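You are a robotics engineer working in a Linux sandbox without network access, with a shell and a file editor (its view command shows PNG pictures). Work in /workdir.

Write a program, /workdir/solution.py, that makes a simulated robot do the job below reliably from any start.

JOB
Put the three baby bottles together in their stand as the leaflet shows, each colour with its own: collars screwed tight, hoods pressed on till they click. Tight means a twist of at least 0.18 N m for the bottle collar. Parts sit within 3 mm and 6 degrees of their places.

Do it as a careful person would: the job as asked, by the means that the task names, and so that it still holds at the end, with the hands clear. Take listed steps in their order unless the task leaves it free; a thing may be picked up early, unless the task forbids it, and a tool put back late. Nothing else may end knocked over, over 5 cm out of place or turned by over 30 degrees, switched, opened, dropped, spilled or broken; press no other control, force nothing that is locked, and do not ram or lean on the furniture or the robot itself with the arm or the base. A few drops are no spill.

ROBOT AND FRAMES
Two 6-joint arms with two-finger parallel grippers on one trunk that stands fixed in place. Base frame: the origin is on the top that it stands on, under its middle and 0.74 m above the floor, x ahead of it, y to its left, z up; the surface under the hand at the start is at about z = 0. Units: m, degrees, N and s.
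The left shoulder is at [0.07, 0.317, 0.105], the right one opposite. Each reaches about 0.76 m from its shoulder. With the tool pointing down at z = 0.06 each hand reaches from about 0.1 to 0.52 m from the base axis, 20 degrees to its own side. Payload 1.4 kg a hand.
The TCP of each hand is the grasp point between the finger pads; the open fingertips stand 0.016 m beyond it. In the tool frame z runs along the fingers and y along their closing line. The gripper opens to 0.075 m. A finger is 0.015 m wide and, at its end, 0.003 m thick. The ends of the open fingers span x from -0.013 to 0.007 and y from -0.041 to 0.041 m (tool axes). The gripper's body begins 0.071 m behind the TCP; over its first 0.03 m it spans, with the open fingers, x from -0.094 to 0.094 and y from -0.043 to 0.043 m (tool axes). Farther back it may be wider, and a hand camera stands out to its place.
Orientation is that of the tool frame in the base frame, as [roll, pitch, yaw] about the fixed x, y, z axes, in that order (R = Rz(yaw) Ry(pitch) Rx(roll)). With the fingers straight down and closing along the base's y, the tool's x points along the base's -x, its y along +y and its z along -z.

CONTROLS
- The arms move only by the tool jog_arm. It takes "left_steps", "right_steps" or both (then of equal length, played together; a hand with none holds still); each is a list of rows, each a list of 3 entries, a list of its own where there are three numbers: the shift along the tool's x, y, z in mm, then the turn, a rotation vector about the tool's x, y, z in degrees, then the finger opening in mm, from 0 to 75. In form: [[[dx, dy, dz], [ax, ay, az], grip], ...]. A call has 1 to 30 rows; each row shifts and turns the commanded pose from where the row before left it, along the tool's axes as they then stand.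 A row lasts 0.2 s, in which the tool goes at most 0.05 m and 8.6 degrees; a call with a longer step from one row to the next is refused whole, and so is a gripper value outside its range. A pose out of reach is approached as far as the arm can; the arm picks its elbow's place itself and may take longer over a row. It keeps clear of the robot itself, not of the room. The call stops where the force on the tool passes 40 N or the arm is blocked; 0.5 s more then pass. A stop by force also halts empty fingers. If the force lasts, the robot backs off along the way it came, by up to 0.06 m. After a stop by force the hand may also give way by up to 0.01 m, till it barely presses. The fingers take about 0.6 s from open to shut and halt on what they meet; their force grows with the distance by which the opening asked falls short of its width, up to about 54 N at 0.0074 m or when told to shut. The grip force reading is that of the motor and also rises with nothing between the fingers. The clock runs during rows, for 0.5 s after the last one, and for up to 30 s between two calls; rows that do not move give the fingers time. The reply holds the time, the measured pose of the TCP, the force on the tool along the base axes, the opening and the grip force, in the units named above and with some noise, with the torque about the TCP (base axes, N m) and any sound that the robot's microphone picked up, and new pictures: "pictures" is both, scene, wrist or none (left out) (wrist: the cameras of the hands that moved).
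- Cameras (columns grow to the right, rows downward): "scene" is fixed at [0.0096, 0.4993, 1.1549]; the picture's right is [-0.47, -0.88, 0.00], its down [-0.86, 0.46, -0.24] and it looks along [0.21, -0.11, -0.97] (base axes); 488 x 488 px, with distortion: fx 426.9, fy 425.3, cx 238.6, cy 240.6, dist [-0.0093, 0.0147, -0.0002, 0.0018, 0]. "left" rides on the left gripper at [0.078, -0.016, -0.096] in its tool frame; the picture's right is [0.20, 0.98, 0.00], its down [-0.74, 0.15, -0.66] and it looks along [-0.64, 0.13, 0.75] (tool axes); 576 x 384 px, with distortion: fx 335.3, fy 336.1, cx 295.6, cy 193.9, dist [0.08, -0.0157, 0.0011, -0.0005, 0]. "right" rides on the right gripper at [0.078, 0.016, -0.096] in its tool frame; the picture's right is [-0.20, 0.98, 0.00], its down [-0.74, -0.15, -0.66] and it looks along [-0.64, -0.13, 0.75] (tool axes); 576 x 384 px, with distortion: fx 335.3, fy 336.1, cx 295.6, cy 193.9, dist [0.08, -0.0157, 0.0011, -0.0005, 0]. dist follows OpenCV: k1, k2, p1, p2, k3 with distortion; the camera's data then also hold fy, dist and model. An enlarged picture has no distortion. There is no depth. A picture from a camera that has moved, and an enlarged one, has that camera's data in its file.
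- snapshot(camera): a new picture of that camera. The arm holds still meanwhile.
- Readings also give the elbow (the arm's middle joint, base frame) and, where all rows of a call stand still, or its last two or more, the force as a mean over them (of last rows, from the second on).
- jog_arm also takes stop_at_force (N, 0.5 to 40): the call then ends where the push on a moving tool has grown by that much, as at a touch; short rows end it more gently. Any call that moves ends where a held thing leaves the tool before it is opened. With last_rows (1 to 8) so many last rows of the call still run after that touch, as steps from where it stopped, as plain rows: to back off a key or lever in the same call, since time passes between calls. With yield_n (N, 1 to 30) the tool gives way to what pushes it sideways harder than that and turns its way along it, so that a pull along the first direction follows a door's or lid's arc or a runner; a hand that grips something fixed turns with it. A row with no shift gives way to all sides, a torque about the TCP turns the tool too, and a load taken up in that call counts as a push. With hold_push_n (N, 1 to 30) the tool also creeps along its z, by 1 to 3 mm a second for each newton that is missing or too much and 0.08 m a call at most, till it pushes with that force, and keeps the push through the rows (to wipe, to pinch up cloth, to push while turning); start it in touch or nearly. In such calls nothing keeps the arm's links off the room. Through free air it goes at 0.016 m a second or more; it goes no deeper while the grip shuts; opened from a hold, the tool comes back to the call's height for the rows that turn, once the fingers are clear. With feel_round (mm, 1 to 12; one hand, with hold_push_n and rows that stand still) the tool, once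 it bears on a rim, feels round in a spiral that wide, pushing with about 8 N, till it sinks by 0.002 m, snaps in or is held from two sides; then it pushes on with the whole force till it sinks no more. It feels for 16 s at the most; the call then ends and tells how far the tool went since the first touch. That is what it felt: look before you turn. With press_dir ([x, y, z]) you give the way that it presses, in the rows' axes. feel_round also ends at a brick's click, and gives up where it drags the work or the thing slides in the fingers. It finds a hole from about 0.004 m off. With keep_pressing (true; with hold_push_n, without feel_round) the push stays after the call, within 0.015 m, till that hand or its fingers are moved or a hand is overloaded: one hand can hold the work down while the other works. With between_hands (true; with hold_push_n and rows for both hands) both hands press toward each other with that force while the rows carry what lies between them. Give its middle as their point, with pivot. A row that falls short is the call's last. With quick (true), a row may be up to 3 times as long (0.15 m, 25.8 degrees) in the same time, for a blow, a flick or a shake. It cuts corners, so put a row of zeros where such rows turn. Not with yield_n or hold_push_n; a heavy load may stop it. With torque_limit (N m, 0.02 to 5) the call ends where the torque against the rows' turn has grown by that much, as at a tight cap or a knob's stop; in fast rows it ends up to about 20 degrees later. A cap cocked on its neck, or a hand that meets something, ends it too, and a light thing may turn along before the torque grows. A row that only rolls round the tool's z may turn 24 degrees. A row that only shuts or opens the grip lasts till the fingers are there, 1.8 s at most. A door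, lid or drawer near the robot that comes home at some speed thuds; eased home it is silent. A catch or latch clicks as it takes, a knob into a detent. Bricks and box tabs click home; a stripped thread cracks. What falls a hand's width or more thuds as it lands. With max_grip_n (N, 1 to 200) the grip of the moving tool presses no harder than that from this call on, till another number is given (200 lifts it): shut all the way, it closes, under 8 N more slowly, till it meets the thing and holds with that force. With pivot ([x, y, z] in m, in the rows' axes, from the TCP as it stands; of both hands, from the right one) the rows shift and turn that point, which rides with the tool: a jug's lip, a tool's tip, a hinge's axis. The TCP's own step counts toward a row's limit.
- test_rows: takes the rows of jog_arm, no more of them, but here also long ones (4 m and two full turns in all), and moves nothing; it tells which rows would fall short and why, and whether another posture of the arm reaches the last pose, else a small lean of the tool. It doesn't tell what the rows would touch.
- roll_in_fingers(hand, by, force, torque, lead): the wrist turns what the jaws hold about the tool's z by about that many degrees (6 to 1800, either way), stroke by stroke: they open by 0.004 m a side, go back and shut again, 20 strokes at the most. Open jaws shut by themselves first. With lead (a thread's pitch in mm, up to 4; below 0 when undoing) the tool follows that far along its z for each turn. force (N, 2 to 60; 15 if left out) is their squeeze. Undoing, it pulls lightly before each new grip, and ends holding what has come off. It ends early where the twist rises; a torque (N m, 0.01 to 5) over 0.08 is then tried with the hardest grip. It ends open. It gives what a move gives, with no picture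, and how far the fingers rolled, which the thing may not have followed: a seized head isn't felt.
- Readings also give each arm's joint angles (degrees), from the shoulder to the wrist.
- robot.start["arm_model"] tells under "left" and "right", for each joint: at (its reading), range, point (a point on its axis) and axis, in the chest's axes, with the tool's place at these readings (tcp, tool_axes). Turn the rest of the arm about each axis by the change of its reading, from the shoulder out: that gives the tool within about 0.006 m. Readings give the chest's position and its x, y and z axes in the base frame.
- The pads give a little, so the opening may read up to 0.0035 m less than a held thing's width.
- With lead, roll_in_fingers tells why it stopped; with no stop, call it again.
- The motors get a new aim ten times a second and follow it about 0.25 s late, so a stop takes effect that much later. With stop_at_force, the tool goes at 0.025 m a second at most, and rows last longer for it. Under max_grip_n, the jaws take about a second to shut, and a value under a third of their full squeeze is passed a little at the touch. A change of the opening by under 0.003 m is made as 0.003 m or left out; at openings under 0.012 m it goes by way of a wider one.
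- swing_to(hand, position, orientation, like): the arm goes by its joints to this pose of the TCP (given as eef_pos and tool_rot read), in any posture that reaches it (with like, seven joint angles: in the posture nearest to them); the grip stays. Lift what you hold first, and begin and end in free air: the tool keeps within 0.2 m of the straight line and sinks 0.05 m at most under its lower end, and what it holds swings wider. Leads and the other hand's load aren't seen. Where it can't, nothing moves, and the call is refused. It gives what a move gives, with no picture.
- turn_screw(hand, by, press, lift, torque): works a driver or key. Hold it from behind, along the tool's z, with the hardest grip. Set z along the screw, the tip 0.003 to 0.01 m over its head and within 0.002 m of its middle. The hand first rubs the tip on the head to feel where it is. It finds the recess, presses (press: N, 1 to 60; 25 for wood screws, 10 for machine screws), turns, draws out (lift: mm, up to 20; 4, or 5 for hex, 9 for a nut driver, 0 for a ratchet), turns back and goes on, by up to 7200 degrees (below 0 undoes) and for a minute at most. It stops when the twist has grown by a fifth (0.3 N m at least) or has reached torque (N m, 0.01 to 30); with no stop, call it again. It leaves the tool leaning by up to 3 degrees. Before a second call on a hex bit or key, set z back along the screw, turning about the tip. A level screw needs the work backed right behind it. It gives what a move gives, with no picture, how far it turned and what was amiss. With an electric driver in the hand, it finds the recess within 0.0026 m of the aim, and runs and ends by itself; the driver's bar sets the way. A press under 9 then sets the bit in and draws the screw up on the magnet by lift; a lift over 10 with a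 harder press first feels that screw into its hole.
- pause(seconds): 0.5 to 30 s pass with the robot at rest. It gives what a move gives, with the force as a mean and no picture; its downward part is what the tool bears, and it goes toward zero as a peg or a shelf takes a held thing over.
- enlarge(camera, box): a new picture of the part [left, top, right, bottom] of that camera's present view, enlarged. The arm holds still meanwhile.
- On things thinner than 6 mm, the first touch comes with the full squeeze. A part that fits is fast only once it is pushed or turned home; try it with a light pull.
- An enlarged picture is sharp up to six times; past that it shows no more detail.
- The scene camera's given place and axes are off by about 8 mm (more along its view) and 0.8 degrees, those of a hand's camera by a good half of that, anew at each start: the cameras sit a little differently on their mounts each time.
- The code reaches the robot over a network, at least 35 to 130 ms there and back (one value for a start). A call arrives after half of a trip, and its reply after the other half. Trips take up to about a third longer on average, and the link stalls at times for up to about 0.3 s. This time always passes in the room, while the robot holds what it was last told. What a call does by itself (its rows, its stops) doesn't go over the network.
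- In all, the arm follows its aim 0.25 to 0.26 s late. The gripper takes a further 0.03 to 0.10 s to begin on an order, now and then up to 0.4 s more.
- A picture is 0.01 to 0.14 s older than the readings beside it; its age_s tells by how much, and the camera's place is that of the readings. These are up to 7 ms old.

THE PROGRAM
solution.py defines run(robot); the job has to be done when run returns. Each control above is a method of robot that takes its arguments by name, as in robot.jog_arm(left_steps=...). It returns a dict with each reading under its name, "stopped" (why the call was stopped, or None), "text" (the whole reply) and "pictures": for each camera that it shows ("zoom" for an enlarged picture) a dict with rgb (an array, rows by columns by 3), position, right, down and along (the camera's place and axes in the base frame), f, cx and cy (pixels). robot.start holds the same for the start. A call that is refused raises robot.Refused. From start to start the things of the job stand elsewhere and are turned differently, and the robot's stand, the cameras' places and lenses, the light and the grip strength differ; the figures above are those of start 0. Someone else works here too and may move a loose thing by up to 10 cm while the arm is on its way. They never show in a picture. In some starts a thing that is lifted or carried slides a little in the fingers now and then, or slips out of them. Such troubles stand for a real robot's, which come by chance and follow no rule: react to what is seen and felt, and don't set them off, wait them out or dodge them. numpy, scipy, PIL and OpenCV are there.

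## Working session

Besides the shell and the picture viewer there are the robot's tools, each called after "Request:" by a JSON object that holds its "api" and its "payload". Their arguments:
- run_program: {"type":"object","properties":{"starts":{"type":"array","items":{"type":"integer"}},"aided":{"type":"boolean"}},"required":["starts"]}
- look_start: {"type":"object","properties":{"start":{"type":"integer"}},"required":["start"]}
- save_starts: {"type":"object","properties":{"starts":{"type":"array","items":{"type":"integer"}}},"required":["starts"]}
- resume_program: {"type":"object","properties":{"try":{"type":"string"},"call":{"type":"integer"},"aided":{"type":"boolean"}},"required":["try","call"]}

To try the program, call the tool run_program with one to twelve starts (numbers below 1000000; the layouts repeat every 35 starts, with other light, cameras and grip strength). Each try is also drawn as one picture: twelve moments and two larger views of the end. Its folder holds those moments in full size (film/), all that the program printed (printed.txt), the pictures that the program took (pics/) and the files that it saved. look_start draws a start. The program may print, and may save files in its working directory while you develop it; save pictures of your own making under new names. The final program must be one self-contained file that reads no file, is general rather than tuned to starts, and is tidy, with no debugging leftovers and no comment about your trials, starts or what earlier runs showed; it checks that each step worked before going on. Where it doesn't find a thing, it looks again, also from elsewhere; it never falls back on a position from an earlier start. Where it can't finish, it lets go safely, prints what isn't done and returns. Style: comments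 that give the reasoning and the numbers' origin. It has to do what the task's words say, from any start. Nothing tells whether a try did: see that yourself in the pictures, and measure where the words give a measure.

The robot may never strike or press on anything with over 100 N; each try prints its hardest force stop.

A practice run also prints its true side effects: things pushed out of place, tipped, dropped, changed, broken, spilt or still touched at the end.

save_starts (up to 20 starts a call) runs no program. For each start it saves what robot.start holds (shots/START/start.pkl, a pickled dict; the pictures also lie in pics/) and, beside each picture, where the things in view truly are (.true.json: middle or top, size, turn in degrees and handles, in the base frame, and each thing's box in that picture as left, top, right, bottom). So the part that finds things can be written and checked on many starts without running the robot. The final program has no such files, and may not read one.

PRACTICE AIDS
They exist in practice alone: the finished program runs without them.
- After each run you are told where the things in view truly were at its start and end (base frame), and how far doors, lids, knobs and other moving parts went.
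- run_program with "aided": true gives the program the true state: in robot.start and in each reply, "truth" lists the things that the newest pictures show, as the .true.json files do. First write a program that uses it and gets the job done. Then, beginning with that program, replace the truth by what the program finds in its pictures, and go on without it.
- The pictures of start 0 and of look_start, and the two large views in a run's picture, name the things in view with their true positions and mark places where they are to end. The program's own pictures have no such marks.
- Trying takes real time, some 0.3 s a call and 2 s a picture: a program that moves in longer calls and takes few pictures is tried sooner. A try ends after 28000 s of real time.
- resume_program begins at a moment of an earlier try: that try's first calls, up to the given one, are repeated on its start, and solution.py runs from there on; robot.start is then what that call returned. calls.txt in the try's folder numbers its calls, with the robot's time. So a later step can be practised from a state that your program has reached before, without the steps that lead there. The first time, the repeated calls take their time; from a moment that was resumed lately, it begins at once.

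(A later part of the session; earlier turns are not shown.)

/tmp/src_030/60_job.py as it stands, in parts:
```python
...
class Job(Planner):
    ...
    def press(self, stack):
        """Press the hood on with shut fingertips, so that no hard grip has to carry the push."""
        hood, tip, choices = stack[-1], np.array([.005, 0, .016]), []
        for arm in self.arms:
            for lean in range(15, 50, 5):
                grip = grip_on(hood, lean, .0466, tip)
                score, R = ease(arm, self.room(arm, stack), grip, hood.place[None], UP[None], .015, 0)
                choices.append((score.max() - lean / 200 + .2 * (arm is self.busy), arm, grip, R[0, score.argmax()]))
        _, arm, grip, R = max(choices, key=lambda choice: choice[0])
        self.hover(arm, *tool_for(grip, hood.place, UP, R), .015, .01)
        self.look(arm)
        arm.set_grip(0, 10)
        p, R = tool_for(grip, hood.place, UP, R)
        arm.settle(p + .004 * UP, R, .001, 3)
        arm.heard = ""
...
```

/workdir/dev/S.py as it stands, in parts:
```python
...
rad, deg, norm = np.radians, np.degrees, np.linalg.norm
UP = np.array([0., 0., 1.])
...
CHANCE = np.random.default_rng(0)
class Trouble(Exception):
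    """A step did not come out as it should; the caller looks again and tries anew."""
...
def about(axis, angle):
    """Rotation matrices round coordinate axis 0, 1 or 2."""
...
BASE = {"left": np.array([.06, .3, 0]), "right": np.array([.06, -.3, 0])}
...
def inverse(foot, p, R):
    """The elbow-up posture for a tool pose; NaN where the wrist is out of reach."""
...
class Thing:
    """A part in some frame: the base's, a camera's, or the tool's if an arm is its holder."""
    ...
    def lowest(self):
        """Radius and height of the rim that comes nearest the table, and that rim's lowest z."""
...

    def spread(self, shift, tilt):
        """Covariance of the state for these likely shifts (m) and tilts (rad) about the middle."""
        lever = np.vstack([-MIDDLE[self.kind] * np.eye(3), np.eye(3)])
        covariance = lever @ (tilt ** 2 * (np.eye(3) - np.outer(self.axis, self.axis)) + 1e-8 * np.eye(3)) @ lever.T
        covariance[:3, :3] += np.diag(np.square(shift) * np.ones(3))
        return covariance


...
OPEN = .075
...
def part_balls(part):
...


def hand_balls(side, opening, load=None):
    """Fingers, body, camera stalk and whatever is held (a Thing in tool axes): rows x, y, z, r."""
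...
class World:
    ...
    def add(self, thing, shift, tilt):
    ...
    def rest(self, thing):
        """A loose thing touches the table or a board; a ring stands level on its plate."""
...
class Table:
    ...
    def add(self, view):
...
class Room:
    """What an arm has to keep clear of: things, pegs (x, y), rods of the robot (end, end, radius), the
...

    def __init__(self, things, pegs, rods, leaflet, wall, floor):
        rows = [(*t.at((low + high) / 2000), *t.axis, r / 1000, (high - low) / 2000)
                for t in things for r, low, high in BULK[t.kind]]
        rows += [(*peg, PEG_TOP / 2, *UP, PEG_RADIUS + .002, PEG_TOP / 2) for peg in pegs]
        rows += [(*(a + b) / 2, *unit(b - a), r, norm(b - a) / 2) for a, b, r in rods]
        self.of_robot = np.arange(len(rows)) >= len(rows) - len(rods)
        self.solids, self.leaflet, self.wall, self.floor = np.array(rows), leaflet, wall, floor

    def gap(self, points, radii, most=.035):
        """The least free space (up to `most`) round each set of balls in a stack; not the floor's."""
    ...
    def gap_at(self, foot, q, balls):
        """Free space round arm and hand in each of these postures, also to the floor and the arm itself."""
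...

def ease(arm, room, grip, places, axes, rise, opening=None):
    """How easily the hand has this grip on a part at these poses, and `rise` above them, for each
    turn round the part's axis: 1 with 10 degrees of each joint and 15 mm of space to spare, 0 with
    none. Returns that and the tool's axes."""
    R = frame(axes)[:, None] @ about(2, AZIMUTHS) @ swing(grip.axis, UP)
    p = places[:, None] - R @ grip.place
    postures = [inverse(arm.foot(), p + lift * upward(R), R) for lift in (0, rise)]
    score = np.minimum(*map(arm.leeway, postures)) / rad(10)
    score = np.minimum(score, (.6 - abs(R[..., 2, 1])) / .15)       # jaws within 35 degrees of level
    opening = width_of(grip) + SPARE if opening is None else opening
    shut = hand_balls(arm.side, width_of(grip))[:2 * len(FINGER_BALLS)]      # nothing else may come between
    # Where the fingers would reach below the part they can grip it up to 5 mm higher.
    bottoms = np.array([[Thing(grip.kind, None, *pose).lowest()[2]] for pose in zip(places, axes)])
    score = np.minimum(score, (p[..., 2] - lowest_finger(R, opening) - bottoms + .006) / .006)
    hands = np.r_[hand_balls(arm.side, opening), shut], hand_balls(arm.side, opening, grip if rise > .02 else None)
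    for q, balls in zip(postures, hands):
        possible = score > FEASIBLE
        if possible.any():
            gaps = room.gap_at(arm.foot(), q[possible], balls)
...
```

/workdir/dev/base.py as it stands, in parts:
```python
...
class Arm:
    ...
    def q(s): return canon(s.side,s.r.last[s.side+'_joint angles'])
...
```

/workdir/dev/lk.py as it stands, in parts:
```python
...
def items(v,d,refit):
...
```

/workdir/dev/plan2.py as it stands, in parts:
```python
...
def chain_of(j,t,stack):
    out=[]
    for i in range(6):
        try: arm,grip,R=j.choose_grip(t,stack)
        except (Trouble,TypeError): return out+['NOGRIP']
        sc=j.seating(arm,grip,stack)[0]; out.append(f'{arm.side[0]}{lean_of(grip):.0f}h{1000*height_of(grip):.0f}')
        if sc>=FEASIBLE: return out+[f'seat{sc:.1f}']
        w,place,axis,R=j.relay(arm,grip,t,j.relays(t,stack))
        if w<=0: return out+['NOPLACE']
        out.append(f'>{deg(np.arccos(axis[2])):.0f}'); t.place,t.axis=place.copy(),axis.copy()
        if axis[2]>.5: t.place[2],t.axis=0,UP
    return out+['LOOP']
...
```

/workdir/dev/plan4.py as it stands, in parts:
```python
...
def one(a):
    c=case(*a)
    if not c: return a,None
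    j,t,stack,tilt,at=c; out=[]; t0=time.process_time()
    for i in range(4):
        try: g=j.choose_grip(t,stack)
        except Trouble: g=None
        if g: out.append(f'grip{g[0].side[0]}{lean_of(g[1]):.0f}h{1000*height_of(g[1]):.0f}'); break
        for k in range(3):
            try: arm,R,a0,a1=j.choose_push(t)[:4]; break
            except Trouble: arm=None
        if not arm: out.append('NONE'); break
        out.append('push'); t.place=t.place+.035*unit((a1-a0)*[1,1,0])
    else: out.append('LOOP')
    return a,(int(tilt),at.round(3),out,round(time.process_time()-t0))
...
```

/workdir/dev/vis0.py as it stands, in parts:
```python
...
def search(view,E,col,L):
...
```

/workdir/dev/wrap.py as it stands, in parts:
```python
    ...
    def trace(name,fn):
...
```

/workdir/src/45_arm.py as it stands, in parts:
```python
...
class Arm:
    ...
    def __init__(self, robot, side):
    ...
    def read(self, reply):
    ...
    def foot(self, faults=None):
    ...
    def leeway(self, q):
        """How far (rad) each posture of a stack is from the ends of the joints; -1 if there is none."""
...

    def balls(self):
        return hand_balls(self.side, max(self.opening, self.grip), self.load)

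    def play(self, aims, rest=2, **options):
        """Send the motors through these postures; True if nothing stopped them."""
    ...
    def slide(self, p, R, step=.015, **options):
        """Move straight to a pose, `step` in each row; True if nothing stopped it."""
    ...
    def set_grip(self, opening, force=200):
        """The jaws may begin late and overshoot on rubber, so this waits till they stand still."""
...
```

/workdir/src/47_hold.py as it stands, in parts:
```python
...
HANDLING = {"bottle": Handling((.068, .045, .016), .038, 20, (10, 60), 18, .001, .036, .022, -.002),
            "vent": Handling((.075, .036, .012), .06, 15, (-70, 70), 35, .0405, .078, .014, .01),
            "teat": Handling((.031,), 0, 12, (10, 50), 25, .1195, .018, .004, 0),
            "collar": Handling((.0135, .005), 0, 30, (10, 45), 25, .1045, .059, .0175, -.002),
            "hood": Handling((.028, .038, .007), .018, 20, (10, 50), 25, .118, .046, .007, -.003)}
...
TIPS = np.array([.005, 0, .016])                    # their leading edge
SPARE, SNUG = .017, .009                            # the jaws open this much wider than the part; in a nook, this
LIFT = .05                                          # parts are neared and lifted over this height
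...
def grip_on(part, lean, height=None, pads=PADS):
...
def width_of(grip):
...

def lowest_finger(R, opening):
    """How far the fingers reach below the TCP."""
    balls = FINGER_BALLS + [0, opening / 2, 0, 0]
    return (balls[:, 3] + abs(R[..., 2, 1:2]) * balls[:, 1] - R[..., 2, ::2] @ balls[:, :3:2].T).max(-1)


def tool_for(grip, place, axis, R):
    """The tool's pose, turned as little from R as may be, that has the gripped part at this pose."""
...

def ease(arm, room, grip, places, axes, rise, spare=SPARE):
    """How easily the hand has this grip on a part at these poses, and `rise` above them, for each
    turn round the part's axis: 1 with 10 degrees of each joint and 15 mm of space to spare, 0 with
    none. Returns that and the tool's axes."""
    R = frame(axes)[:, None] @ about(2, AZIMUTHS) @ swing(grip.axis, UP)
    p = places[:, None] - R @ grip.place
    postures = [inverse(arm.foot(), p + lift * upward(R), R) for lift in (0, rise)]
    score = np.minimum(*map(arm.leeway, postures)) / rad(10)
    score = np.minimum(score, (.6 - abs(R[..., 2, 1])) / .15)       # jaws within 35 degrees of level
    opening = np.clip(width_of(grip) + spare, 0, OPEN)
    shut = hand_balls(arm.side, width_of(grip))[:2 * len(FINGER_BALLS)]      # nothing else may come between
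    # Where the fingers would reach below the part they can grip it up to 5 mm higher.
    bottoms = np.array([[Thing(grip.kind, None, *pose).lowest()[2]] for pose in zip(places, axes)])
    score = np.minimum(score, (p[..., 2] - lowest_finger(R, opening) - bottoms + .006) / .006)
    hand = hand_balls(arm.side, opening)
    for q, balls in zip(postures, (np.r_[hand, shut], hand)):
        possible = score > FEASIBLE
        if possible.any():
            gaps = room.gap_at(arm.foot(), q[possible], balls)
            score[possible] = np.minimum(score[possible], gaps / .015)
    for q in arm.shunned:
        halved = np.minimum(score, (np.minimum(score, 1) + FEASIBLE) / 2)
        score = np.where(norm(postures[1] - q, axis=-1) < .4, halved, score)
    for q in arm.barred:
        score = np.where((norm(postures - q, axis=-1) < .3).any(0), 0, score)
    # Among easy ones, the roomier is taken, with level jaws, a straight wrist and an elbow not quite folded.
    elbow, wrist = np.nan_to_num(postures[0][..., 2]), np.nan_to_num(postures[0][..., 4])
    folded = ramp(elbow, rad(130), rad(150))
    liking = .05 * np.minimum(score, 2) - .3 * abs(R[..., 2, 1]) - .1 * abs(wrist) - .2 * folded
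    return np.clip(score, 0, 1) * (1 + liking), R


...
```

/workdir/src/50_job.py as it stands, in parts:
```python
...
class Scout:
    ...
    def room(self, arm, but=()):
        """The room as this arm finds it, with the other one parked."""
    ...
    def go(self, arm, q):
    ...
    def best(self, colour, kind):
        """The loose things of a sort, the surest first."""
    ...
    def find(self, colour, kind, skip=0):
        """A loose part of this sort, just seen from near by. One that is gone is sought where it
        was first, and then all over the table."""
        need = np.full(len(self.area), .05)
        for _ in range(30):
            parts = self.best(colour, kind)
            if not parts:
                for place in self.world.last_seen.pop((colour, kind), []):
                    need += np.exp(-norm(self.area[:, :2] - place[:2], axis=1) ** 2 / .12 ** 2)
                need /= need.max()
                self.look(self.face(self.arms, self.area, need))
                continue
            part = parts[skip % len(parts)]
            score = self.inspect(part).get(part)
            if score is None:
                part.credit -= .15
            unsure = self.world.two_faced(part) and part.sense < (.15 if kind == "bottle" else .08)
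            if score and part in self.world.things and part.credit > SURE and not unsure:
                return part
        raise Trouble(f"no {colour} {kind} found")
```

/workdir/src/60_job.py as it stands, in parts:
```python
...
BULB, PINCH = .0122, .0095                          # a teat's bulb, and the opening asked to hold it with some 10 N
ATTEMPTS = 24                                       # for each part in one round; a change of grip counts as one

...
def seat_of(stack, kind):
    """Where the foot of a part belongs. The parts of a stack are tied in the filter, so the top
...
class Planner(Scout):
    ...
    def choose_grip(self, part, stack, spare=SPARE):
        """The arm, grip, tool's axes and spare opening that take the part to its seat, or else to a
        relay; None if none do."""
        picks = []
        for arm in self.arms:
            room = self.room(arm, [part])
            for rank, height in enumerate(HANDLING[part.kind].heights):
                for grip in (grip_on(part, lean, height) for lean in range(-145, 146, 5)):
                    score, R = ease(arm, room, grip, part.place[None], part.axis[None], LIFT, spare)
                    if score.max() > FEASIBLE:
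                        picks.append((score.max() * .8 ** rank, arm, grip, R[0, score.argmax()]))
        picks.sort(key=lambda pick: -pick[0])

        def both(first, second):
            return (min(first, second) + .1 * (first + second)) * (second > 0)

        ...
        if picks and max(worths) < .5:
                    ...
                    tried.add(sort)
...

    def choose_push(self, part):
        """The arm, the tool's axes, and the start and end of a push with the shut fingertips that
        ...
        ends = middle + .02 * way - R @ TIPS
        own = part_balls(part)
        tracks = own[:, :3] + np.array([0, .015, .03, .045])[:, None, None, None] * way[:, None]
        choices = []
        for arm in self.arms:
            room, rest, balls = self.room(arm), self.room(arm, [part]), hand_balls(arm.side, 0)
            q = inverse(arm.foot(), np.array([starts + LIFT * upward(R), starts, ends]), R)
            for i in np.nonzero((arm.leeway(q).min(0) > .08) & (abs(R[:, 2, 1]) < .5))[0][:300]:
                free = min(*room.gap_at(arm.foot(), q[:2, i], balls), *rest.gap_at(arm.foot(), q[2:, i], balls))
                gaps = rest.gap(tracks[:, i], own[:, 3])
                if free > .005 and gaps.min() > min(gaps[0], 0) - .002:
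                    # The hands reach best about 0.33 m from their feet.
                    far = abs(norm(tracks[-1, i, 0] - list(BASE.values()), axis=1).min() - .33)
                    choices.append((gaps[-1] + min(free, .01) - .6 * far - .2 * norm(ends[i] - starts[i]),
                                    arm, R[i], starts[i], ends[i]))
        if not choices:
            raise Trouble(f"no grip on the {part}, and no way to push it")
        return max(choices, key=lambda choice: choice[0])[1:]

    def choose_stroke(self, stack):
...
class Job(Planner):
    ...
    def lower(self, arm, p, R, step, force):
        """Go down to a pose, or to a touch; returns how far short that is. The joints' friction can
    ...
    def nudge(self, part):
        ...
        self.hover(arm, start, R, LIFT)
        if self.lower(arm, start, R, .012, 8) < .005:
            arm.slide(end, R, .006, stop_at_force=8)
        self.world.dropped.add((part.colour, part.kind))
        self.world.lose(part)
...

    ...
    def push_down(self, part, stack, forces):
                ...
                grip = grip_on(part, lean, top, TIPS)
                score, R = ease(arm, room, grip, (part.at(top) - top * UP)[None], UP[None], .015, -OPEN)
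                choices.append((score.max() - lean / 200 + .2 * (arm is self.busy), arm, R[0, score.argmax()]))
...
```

```bash
cd /workdir; cat > /tmp/e3.py <<'EOF'
import sys; sys.path.insert(0,'dev'); from ed import *
sub('47','''def ease(arm, room, grip, places, axes, rise, spare=SPARE):''','''def ease(arm, room, grip, places, axes, rise, opening=None):''')
sub('47','''    opening = np.clip(width_of(grip) + spare, 0, OPEN)
''','''    opening = width_of(grip) + SPARE if opening is None else opening
''')
sub('60','''UP[None], .015, -OPEN)''','''UP[None], .015, 0)''')
sub('60','''LIFT, spare)
''','''LIFT, width_of(grip) + spare)
''')
s=open('src/60_job.py').read()
a=s.index('    def choose_push'); b=s.index('        own = part_balls(part)')
s=s[:a]+'''    def choose_push(self, part, dragging=False):
        """The arm, the tool's axes, and the start and end of a push with the shut fingertips that
        takes a part a few centimetres toward more room and easier reach. Pushes are drawn at random.
        With no room behind the part, the fingertips come down on it or into it and drag it."""
        n = 6000
        way, heading, roll = about(2, CHANCE.uniform(0, 2 * np.pi, (3, n)))
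        way, R = way[..., 0], heading @ about(1, np.pi - CHANCE.uniform(0, rad(65), n)) @ roll
        height = part.highest() - .009 if dragging else max(part.lowest()[2], 0) + .012
        middle = np.r_[part.middle()[:2], height] - R @ TIPS
        starts = middle - CHANCE.uniform(.025, .08, (n, 1)) * way * (not dragging)
        ends = middle + (.05 if dragging else .02) * way
'''+s[b:]
open('src/60_job.py','w').write(s)
sub('60','''            room, rest, balls = self.room(arm), self.room(arm, [part]), hand_balls(arm.side, 0)
''','''            room, rest = self.room(arm, [part] * dragging), self.room(arm, [part])
            balls = hand_balls(arm.side, 0)
''')
sub('60','''            for i in np.nonzero((arm.leeway(q).min(0) > .08) & (abs(R[:, 2, 1]) < .5))[0][:300]:
                free = min(*room.gap_at(arm.foot(), q[:2, i], balls), *rest.gap_at(arm.foot(), q[2:, i], balls))
                gaps = rest.gap(tracks[:, i], own[:, 3])
                if free > .005 and gaps.min() > min(gaps[0], 0) - .002:
                    # The hands reach best about 0.33 m from their feet.
                    far = abs(norm(tracks[-1, i, 0] - list(BASE.values()), axis=1).min() - .33)
                    choices.append((gaps[-1] + min(free, .01) - .6 * far - .2 * norm(ends[i] - starts[i]),
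                                    arm, R[i], starts[i], ends[i]))
        if not choices:
            raise Trouble(f"no grip on the {part}, and no way to push it")
        return max(choices, key=lambda choice: choice[0])[1:]
''','''            usable = (arm.leeway(q).min(0) > .08) & (abs(R[:, 2, 1]) < .6) & (gaps.min(0) > min(gaps[0, 0], 0) - .002)
            for i in np.nonzero(usable & ~arm.bars(q).any(0))[0][:400]:
                free = min(*room.gap_at(arm.foot(), q[:2, i], balls), *rest.gap_at(arm.foot(), q[2:, i], balls))
                if free > .004:
                    # The hands reach best about 0.33 m from their feet.
                    far = abs(norm(tracks[-1, i, 0] - list(BASE.values()), axis=1).min() - .33)
                    choices.append((gaps[-1, i] + min(free, .01) - .6 * far - .2 * norm(ends[i] - starts[i]),
                                    arm, R[i], starts[i], ends[i]))
        if choices:
            return max(choices, key=lambda choice: choice[0])[1:]
        if dragging:
            raise Trouble(f"no grip on the {part}, and no way to push it")
        return self.choose_push(part, True)
''')
sub('60','''way[:, None]
        choices = []
''','''way[:, None]
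        choices = []
''')
sub('60','''            balls = hand_balls(arm.side, 0)
''','''            balls, gaps = hand_balls(arm.side, 0), rest.gap(tracks, own[:, 3])
''')
sub('60','''        if self.lower(arm, start, R, .012, 8) < .005:
            arm.slide(end, R, .006, stop_at_force=8)
''','''        short = self.lower(arm, start, R, .006, 6)
        if short < .014:                            # if they have come down on the part, they keep some weight on it
            arm.slide(end + max(short - .004, 0) * UP, R, .006, stop_at_force=10)
''')
sub('47','''    for q in arm.barred:
        score = np.where((norm(postures - q, axis=-1) < .3).any(0), 0, score)
''','''    score = np.where(arm.bars(np.array(postures)).any(0), 0, score)
''')
sub('45','''    def balls(self):''','''    def bars(self, q):
        """Which postures of a stack are near one at which it has been stopped."""
        return (norm(q[..., None, :] - np.reshape(self.barred, (-1, 6)), axis=-1) < .3).any(-1)

    def balls(self):''')
sub('15','''    def spread(self''','''    def highest(self):
        return -Thing(self.kind, self.colour, -self.place, -self.axis).lowest()[2]

    def spread(self''')
EOF
python3 /tmp/e3.py; python3 dev/mk.py; sed -i 's/arm,grip,R=j.choose_grip(t,stack)/arm,grip,R,sp=j.choose_grip(t,stack)/' dev/plan2.py; sed -i 's/(arm,grip,R),t=x; w(.grip.,a\[0\]/(arm,grip,R,sp),t=x; len(a)>2 or w("grip"+" SNUG"*(sp<.01),a[0]/' dev/wrap.py
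sed -i "s/out.append(f'grip{g/out.append(f'{\"snug\" if g[3]<.01 else \"grip\"}{g/; s/out.append('push');/out.append('drag' if abs(norm(a1-a0)-.05)<1e-6 else 'push');/" dev/plan4.py; time python3 dev/plan4.py new
```

```text
bottle 33 {'grip': 31, 'snug': 1, 'drag push push push LOOP': 1} cpu 3
     13:90[ 0.133 -0.063]
vent 30 {'snug': 1, 'grip': 25, 'drag grip': 2, 'push grip': 2} cpu 7
    
teat 28 {'push push grip': 2, 'push grip': 7, 'drag push grip': 1, 'grip': 9, 'push push snug': 1, 'drag push drag push LOOP': 1, 'drag grip': 2, 'push push push grip': 1, 'push snug': 3, 'push drag snug': 1} cpu 4
     9:113[-0.03  -0.035]
collar 31 {'grip': 20, 'drag grip': 4, 'push grip': 5, 'snug': 2} cpu 6
    
hood 32 {'drag grip': 3, 'grip': 26, 'snug': 3} cpu 8
    
real	2m36.179s
user	5m4.856s
sys	0m2.784s
```

```bash
cd /workdir; cat > /tmp/own.py <<'EOF'
import sys,re; sys.path.insert(0,'/workdir/dev')
from sv import *
leans=range(-145,146,10)
print(' '*12,*[f'{l:4d}' for l in leans])
for k,how in HANDLING.items():
    for h in how.heights:
        row=[]
        for l in leans:
            g=grip_on(Thing(k,None,0*UP,UP),l,h); b=hand_balls('left',width_of(g)); row.append(1000*Room([g],[],[],(9,0,0),-9,0).gap(b[:,:3],b[:,3]))
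        print(f'{k:6s}{h:6.3f}',*[f'{x:4.0f}' for x in row])
C={}
for f in sorted(glob.glob('runs/0[2-4]*/trace.txt')):
    if int(f[5:8])<27: continue
    L=[l for l in open(f) if '  look' not in l]
    for l,l2 in zip(L,L[1:]):
        m=re.search(r'\] grip (\w+) (\w+) .* lean (-?\d+) h (\d+)',l)
        if m and ('put' in l2 or 'set_down' in l2 or 'failed' in l2 or 'slipped' in l2): C.setdefault((m[2],int(m[4])),Counter())[int(m[3])//20*20,'trouble' in l2]+=1
for k in sorted(C): print(k,*[f'{l}:{C[k][l,False]}/{C[k][l,True]}' for l in sorted({x[0] for x in C[k]})])
EOF
python3 /tmp/own.py
```

```text
             -145 -135 -125 -115 -105  -95  -85  -75  -65  -55  -45  -35  -25  -15   -5    5   15   25   35   45   55   65   75   85   95  105  115  125  135  145
bottle 0.068   -3    0    0    0    0    0    0    0    0    0    0    0    0    0    0    0    0    0    0    0    0    0    0    0    0    0    0    0    0    0
bottle 0.045    0    0    0    0    0    0    0    0    0    0    0    0    0   -2   -2   -1   -2   -3    0    0    0    0    0    0    0    0    0    0    0    0
bottle 0.016    0    0    0    0    0    0    0    0    0    0    0    0   -2  -15  -22  -24  -23  -20  -21   -9   -2    0    0    0    0    0    0    0    0    0
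vent   0.075    0    0    0    0    0    0    0    0    0    0    0    0    0    0    0    0    0    0    0    0    0    0    0    0    0    0    0    0    0    0
vent   0.036    0    0    0    0    0    0    0    0    0   -0   -2   -4   -6   -9  -11  -11  -11  -11  -12  -12  -10   -8   -6   -4   -1    0    0    0    0    0
vent   0.012    0    0    0    0    0    0    0    0    0    0    0    0    0   -6   -9  -11  -11  -10  -10  -11   -9   -2    0    0    0    0    0    0    0    0
teat   0.031   -6   -7   -7   -7   -6   -4   -2   -0    0    0    0    0    0    0    0    0    0    0    0    0    0    0    0    0    0    0    0   -2   -4   -5
collar 0.013    0    0    0    0    0    0    0    0    0    0    0    0    0    0    0    0    0    0    0    0    0    0    0    0    0    0    0    0    0    0
collar 0.005    0    0    0    0    0    0    0    0    0    0    0    0    0    0    0    0    0    0    0    0    0    0    0    0    0    0    0    0    0    0
hood   0.028    0    0    0    0    0    0    0    0    0    0    0    0    0    0    0    0    0    0    0    0    0    0    0    0    0    0    0    0    0    0
hood   0.038    0    0    0    0    0    0    0    0    0    0    0    0    0    0    0    0    0    0    0    0    0    0    0    0    0    0    0    0    0    0
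hood   0.007    0    0    0    0    0    0    0    0    0    0    0    0    0    0    0    0    0    0    0    0    0    0    0    0    0    0    0    0    0    0
('bottle', 16) 100:2/0 120:3/0
('bottle', 45) 40:1/0 120:4/0
('bottle', 68) -100:1/0 0:34/0 20:108/0 40:53/0 60:23/0 80:5/0 100:14/0 120:22/0
('collar', 5) -140:1/0 -80:1/0 140:4/0
('collar', 13) 0:2/0
('collar', 14) -140:1/0 -100:1/0 -60:1/0 0:9/0 20:185/2 40:17/0
('hood', 28) -40:1/0 0:3/0 20:162/2 40:43/0 60:2/0 140:5/0
('teat', 31) -140:0/2 -120:2/5 -100:0/2 -80:0/1 0:13/0 20:182/5 40:15/0 80:6/0 120:1/0 140:1/0
('vent', 36) -140:1/0 -100:7/0 -80:7/0 80:5/0 100:7/0 120:2/0 140:1/0
('vent', 75) -100:3/0 -80:16/0 -60:13/0 -40:16/0 20:7/0 40:89/1 60:98/0 80:10/0 100:7/0 120:10/0
```

```bash
cd /workdir; cat > /tmp/e4.py <<'EOF'
import sys; sys.path.insert(0,'dev'); from ed import *
sub('40','''    def __init__(self, things, pegs, rods, leaflet, wall, floor):''','''    def __init__(self, things, pegs=(), rods=(), leaflet=(np.inf, 0, 0), wall=-np.inf, floor=0):''')
sub('47','''def lowest_finger(''','''def fits_hand(grip):
    """Whether the part keeps clear of the palm, and of the fingers where it is wider than at the pads."""
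    balls = hand_balls("left", width_of(grip))
    return Room([grip]).gap(balls[:, :3], balls[:, 3]) > -.0015


def lowest_finger(''')
sub('60','''for grip in (grip_on(part, lean, height) for lean in range(-145, 146, 5)):''','''for grip in filter(fits_hand, (grip_on(part, lean, height) for lean in range(-145, 146, 5))):''')
sub('60','''                    score, R = ease(arm, room, grip, part.place[None], part.axis[None], LIFT, width_of(grip) + spare)
''','''                    opening = width_of(grip) + spare
                    score, R = ease(arm, room, grip, part.place[None], part.axis[None], LIFT, opening)
''')
sub('60','ATTEMPTS = 24 ','ATTEMPTS = 16 ')
sub('50','''        for _ in range(30):
            parts = self.best(colour, kind)
''','''        for looks in range(30):
            parts = self.best(colour, kind)
            if looks > 5:                           # something may have knocked it over
                self.world.dropped.add((colour, kind))
''')
EOF
python3 /tmp/e4.py; python3 dev/mk.py
cat > dev/exp/stand.py <<'EOF'

_put=Job.put; _rng=np.random.default_rng(); _seen=Counter()
_todo={(k,int(_rng.integers(1,4))) for k in _rng.choice(['bottle','vent','teat','collar','hood'],3,replace=False)}
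def put_(self,arm,stack,R):
    part=arm.load; _seen[part.kind]+=1; how=HANDLING[part.kind]
    if (part.kind,_seen[part.kind]) in _todo:
        for _ in range(200):
            off=about(2,_rng.uniform(0,6.3))[:,0]*_rng.uniform(.008,.06)
            place=seat_of(stack,part.kind)+off+(how.clear+_rng.uniform(0,.02))*UP; axis=about(2,_rng.uniform(0,6.3))@about(1,_rng.uniform(0,.35))@UP
            p,RR=tool_for(part,place,axis,R); q=inverse(arm.foot(),p[None],RR)
            if arm.leeway(q)[0]>.08 and self.room(arm).gap_at(arm.foot(),q,arm.balls())[0]>.008: break
        else: return _put(self,arm,stack,R)
        self.go(arm,q[0])
        g=arm.grip; arm.set_grip(min(arm.opening+.012,OPEN)); arm.play([],rest=3); arm.set_grip(g,12)
        print('DROP',part,off,axis)
        raise Trouble(f'dropped {part.kind} on purpose')
    return _put(self,arm,stack,R)
Job.put=put_
EOF
(time python3 dev/plan3.py new plate) 2>&1 | tail -40
```

```text
605 relays 42
(13, 'bottle', 0) NOGRIP    was NOGRIP
(13, 'collar', 2) l30h14 seat0.4    was l30h14 seat0.4
(13, 'hood', 2) l35h28 seat0.4    was l35h28 seat0.4
(13, 'screw', 2) seat0.4    was seat0.4

real	3m3.628s
user	5m59.882s
sys	0m2.232s
```

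```bash
cd /workdir; python3 dev/mk.py dev stand
```

```text
(no output)
```

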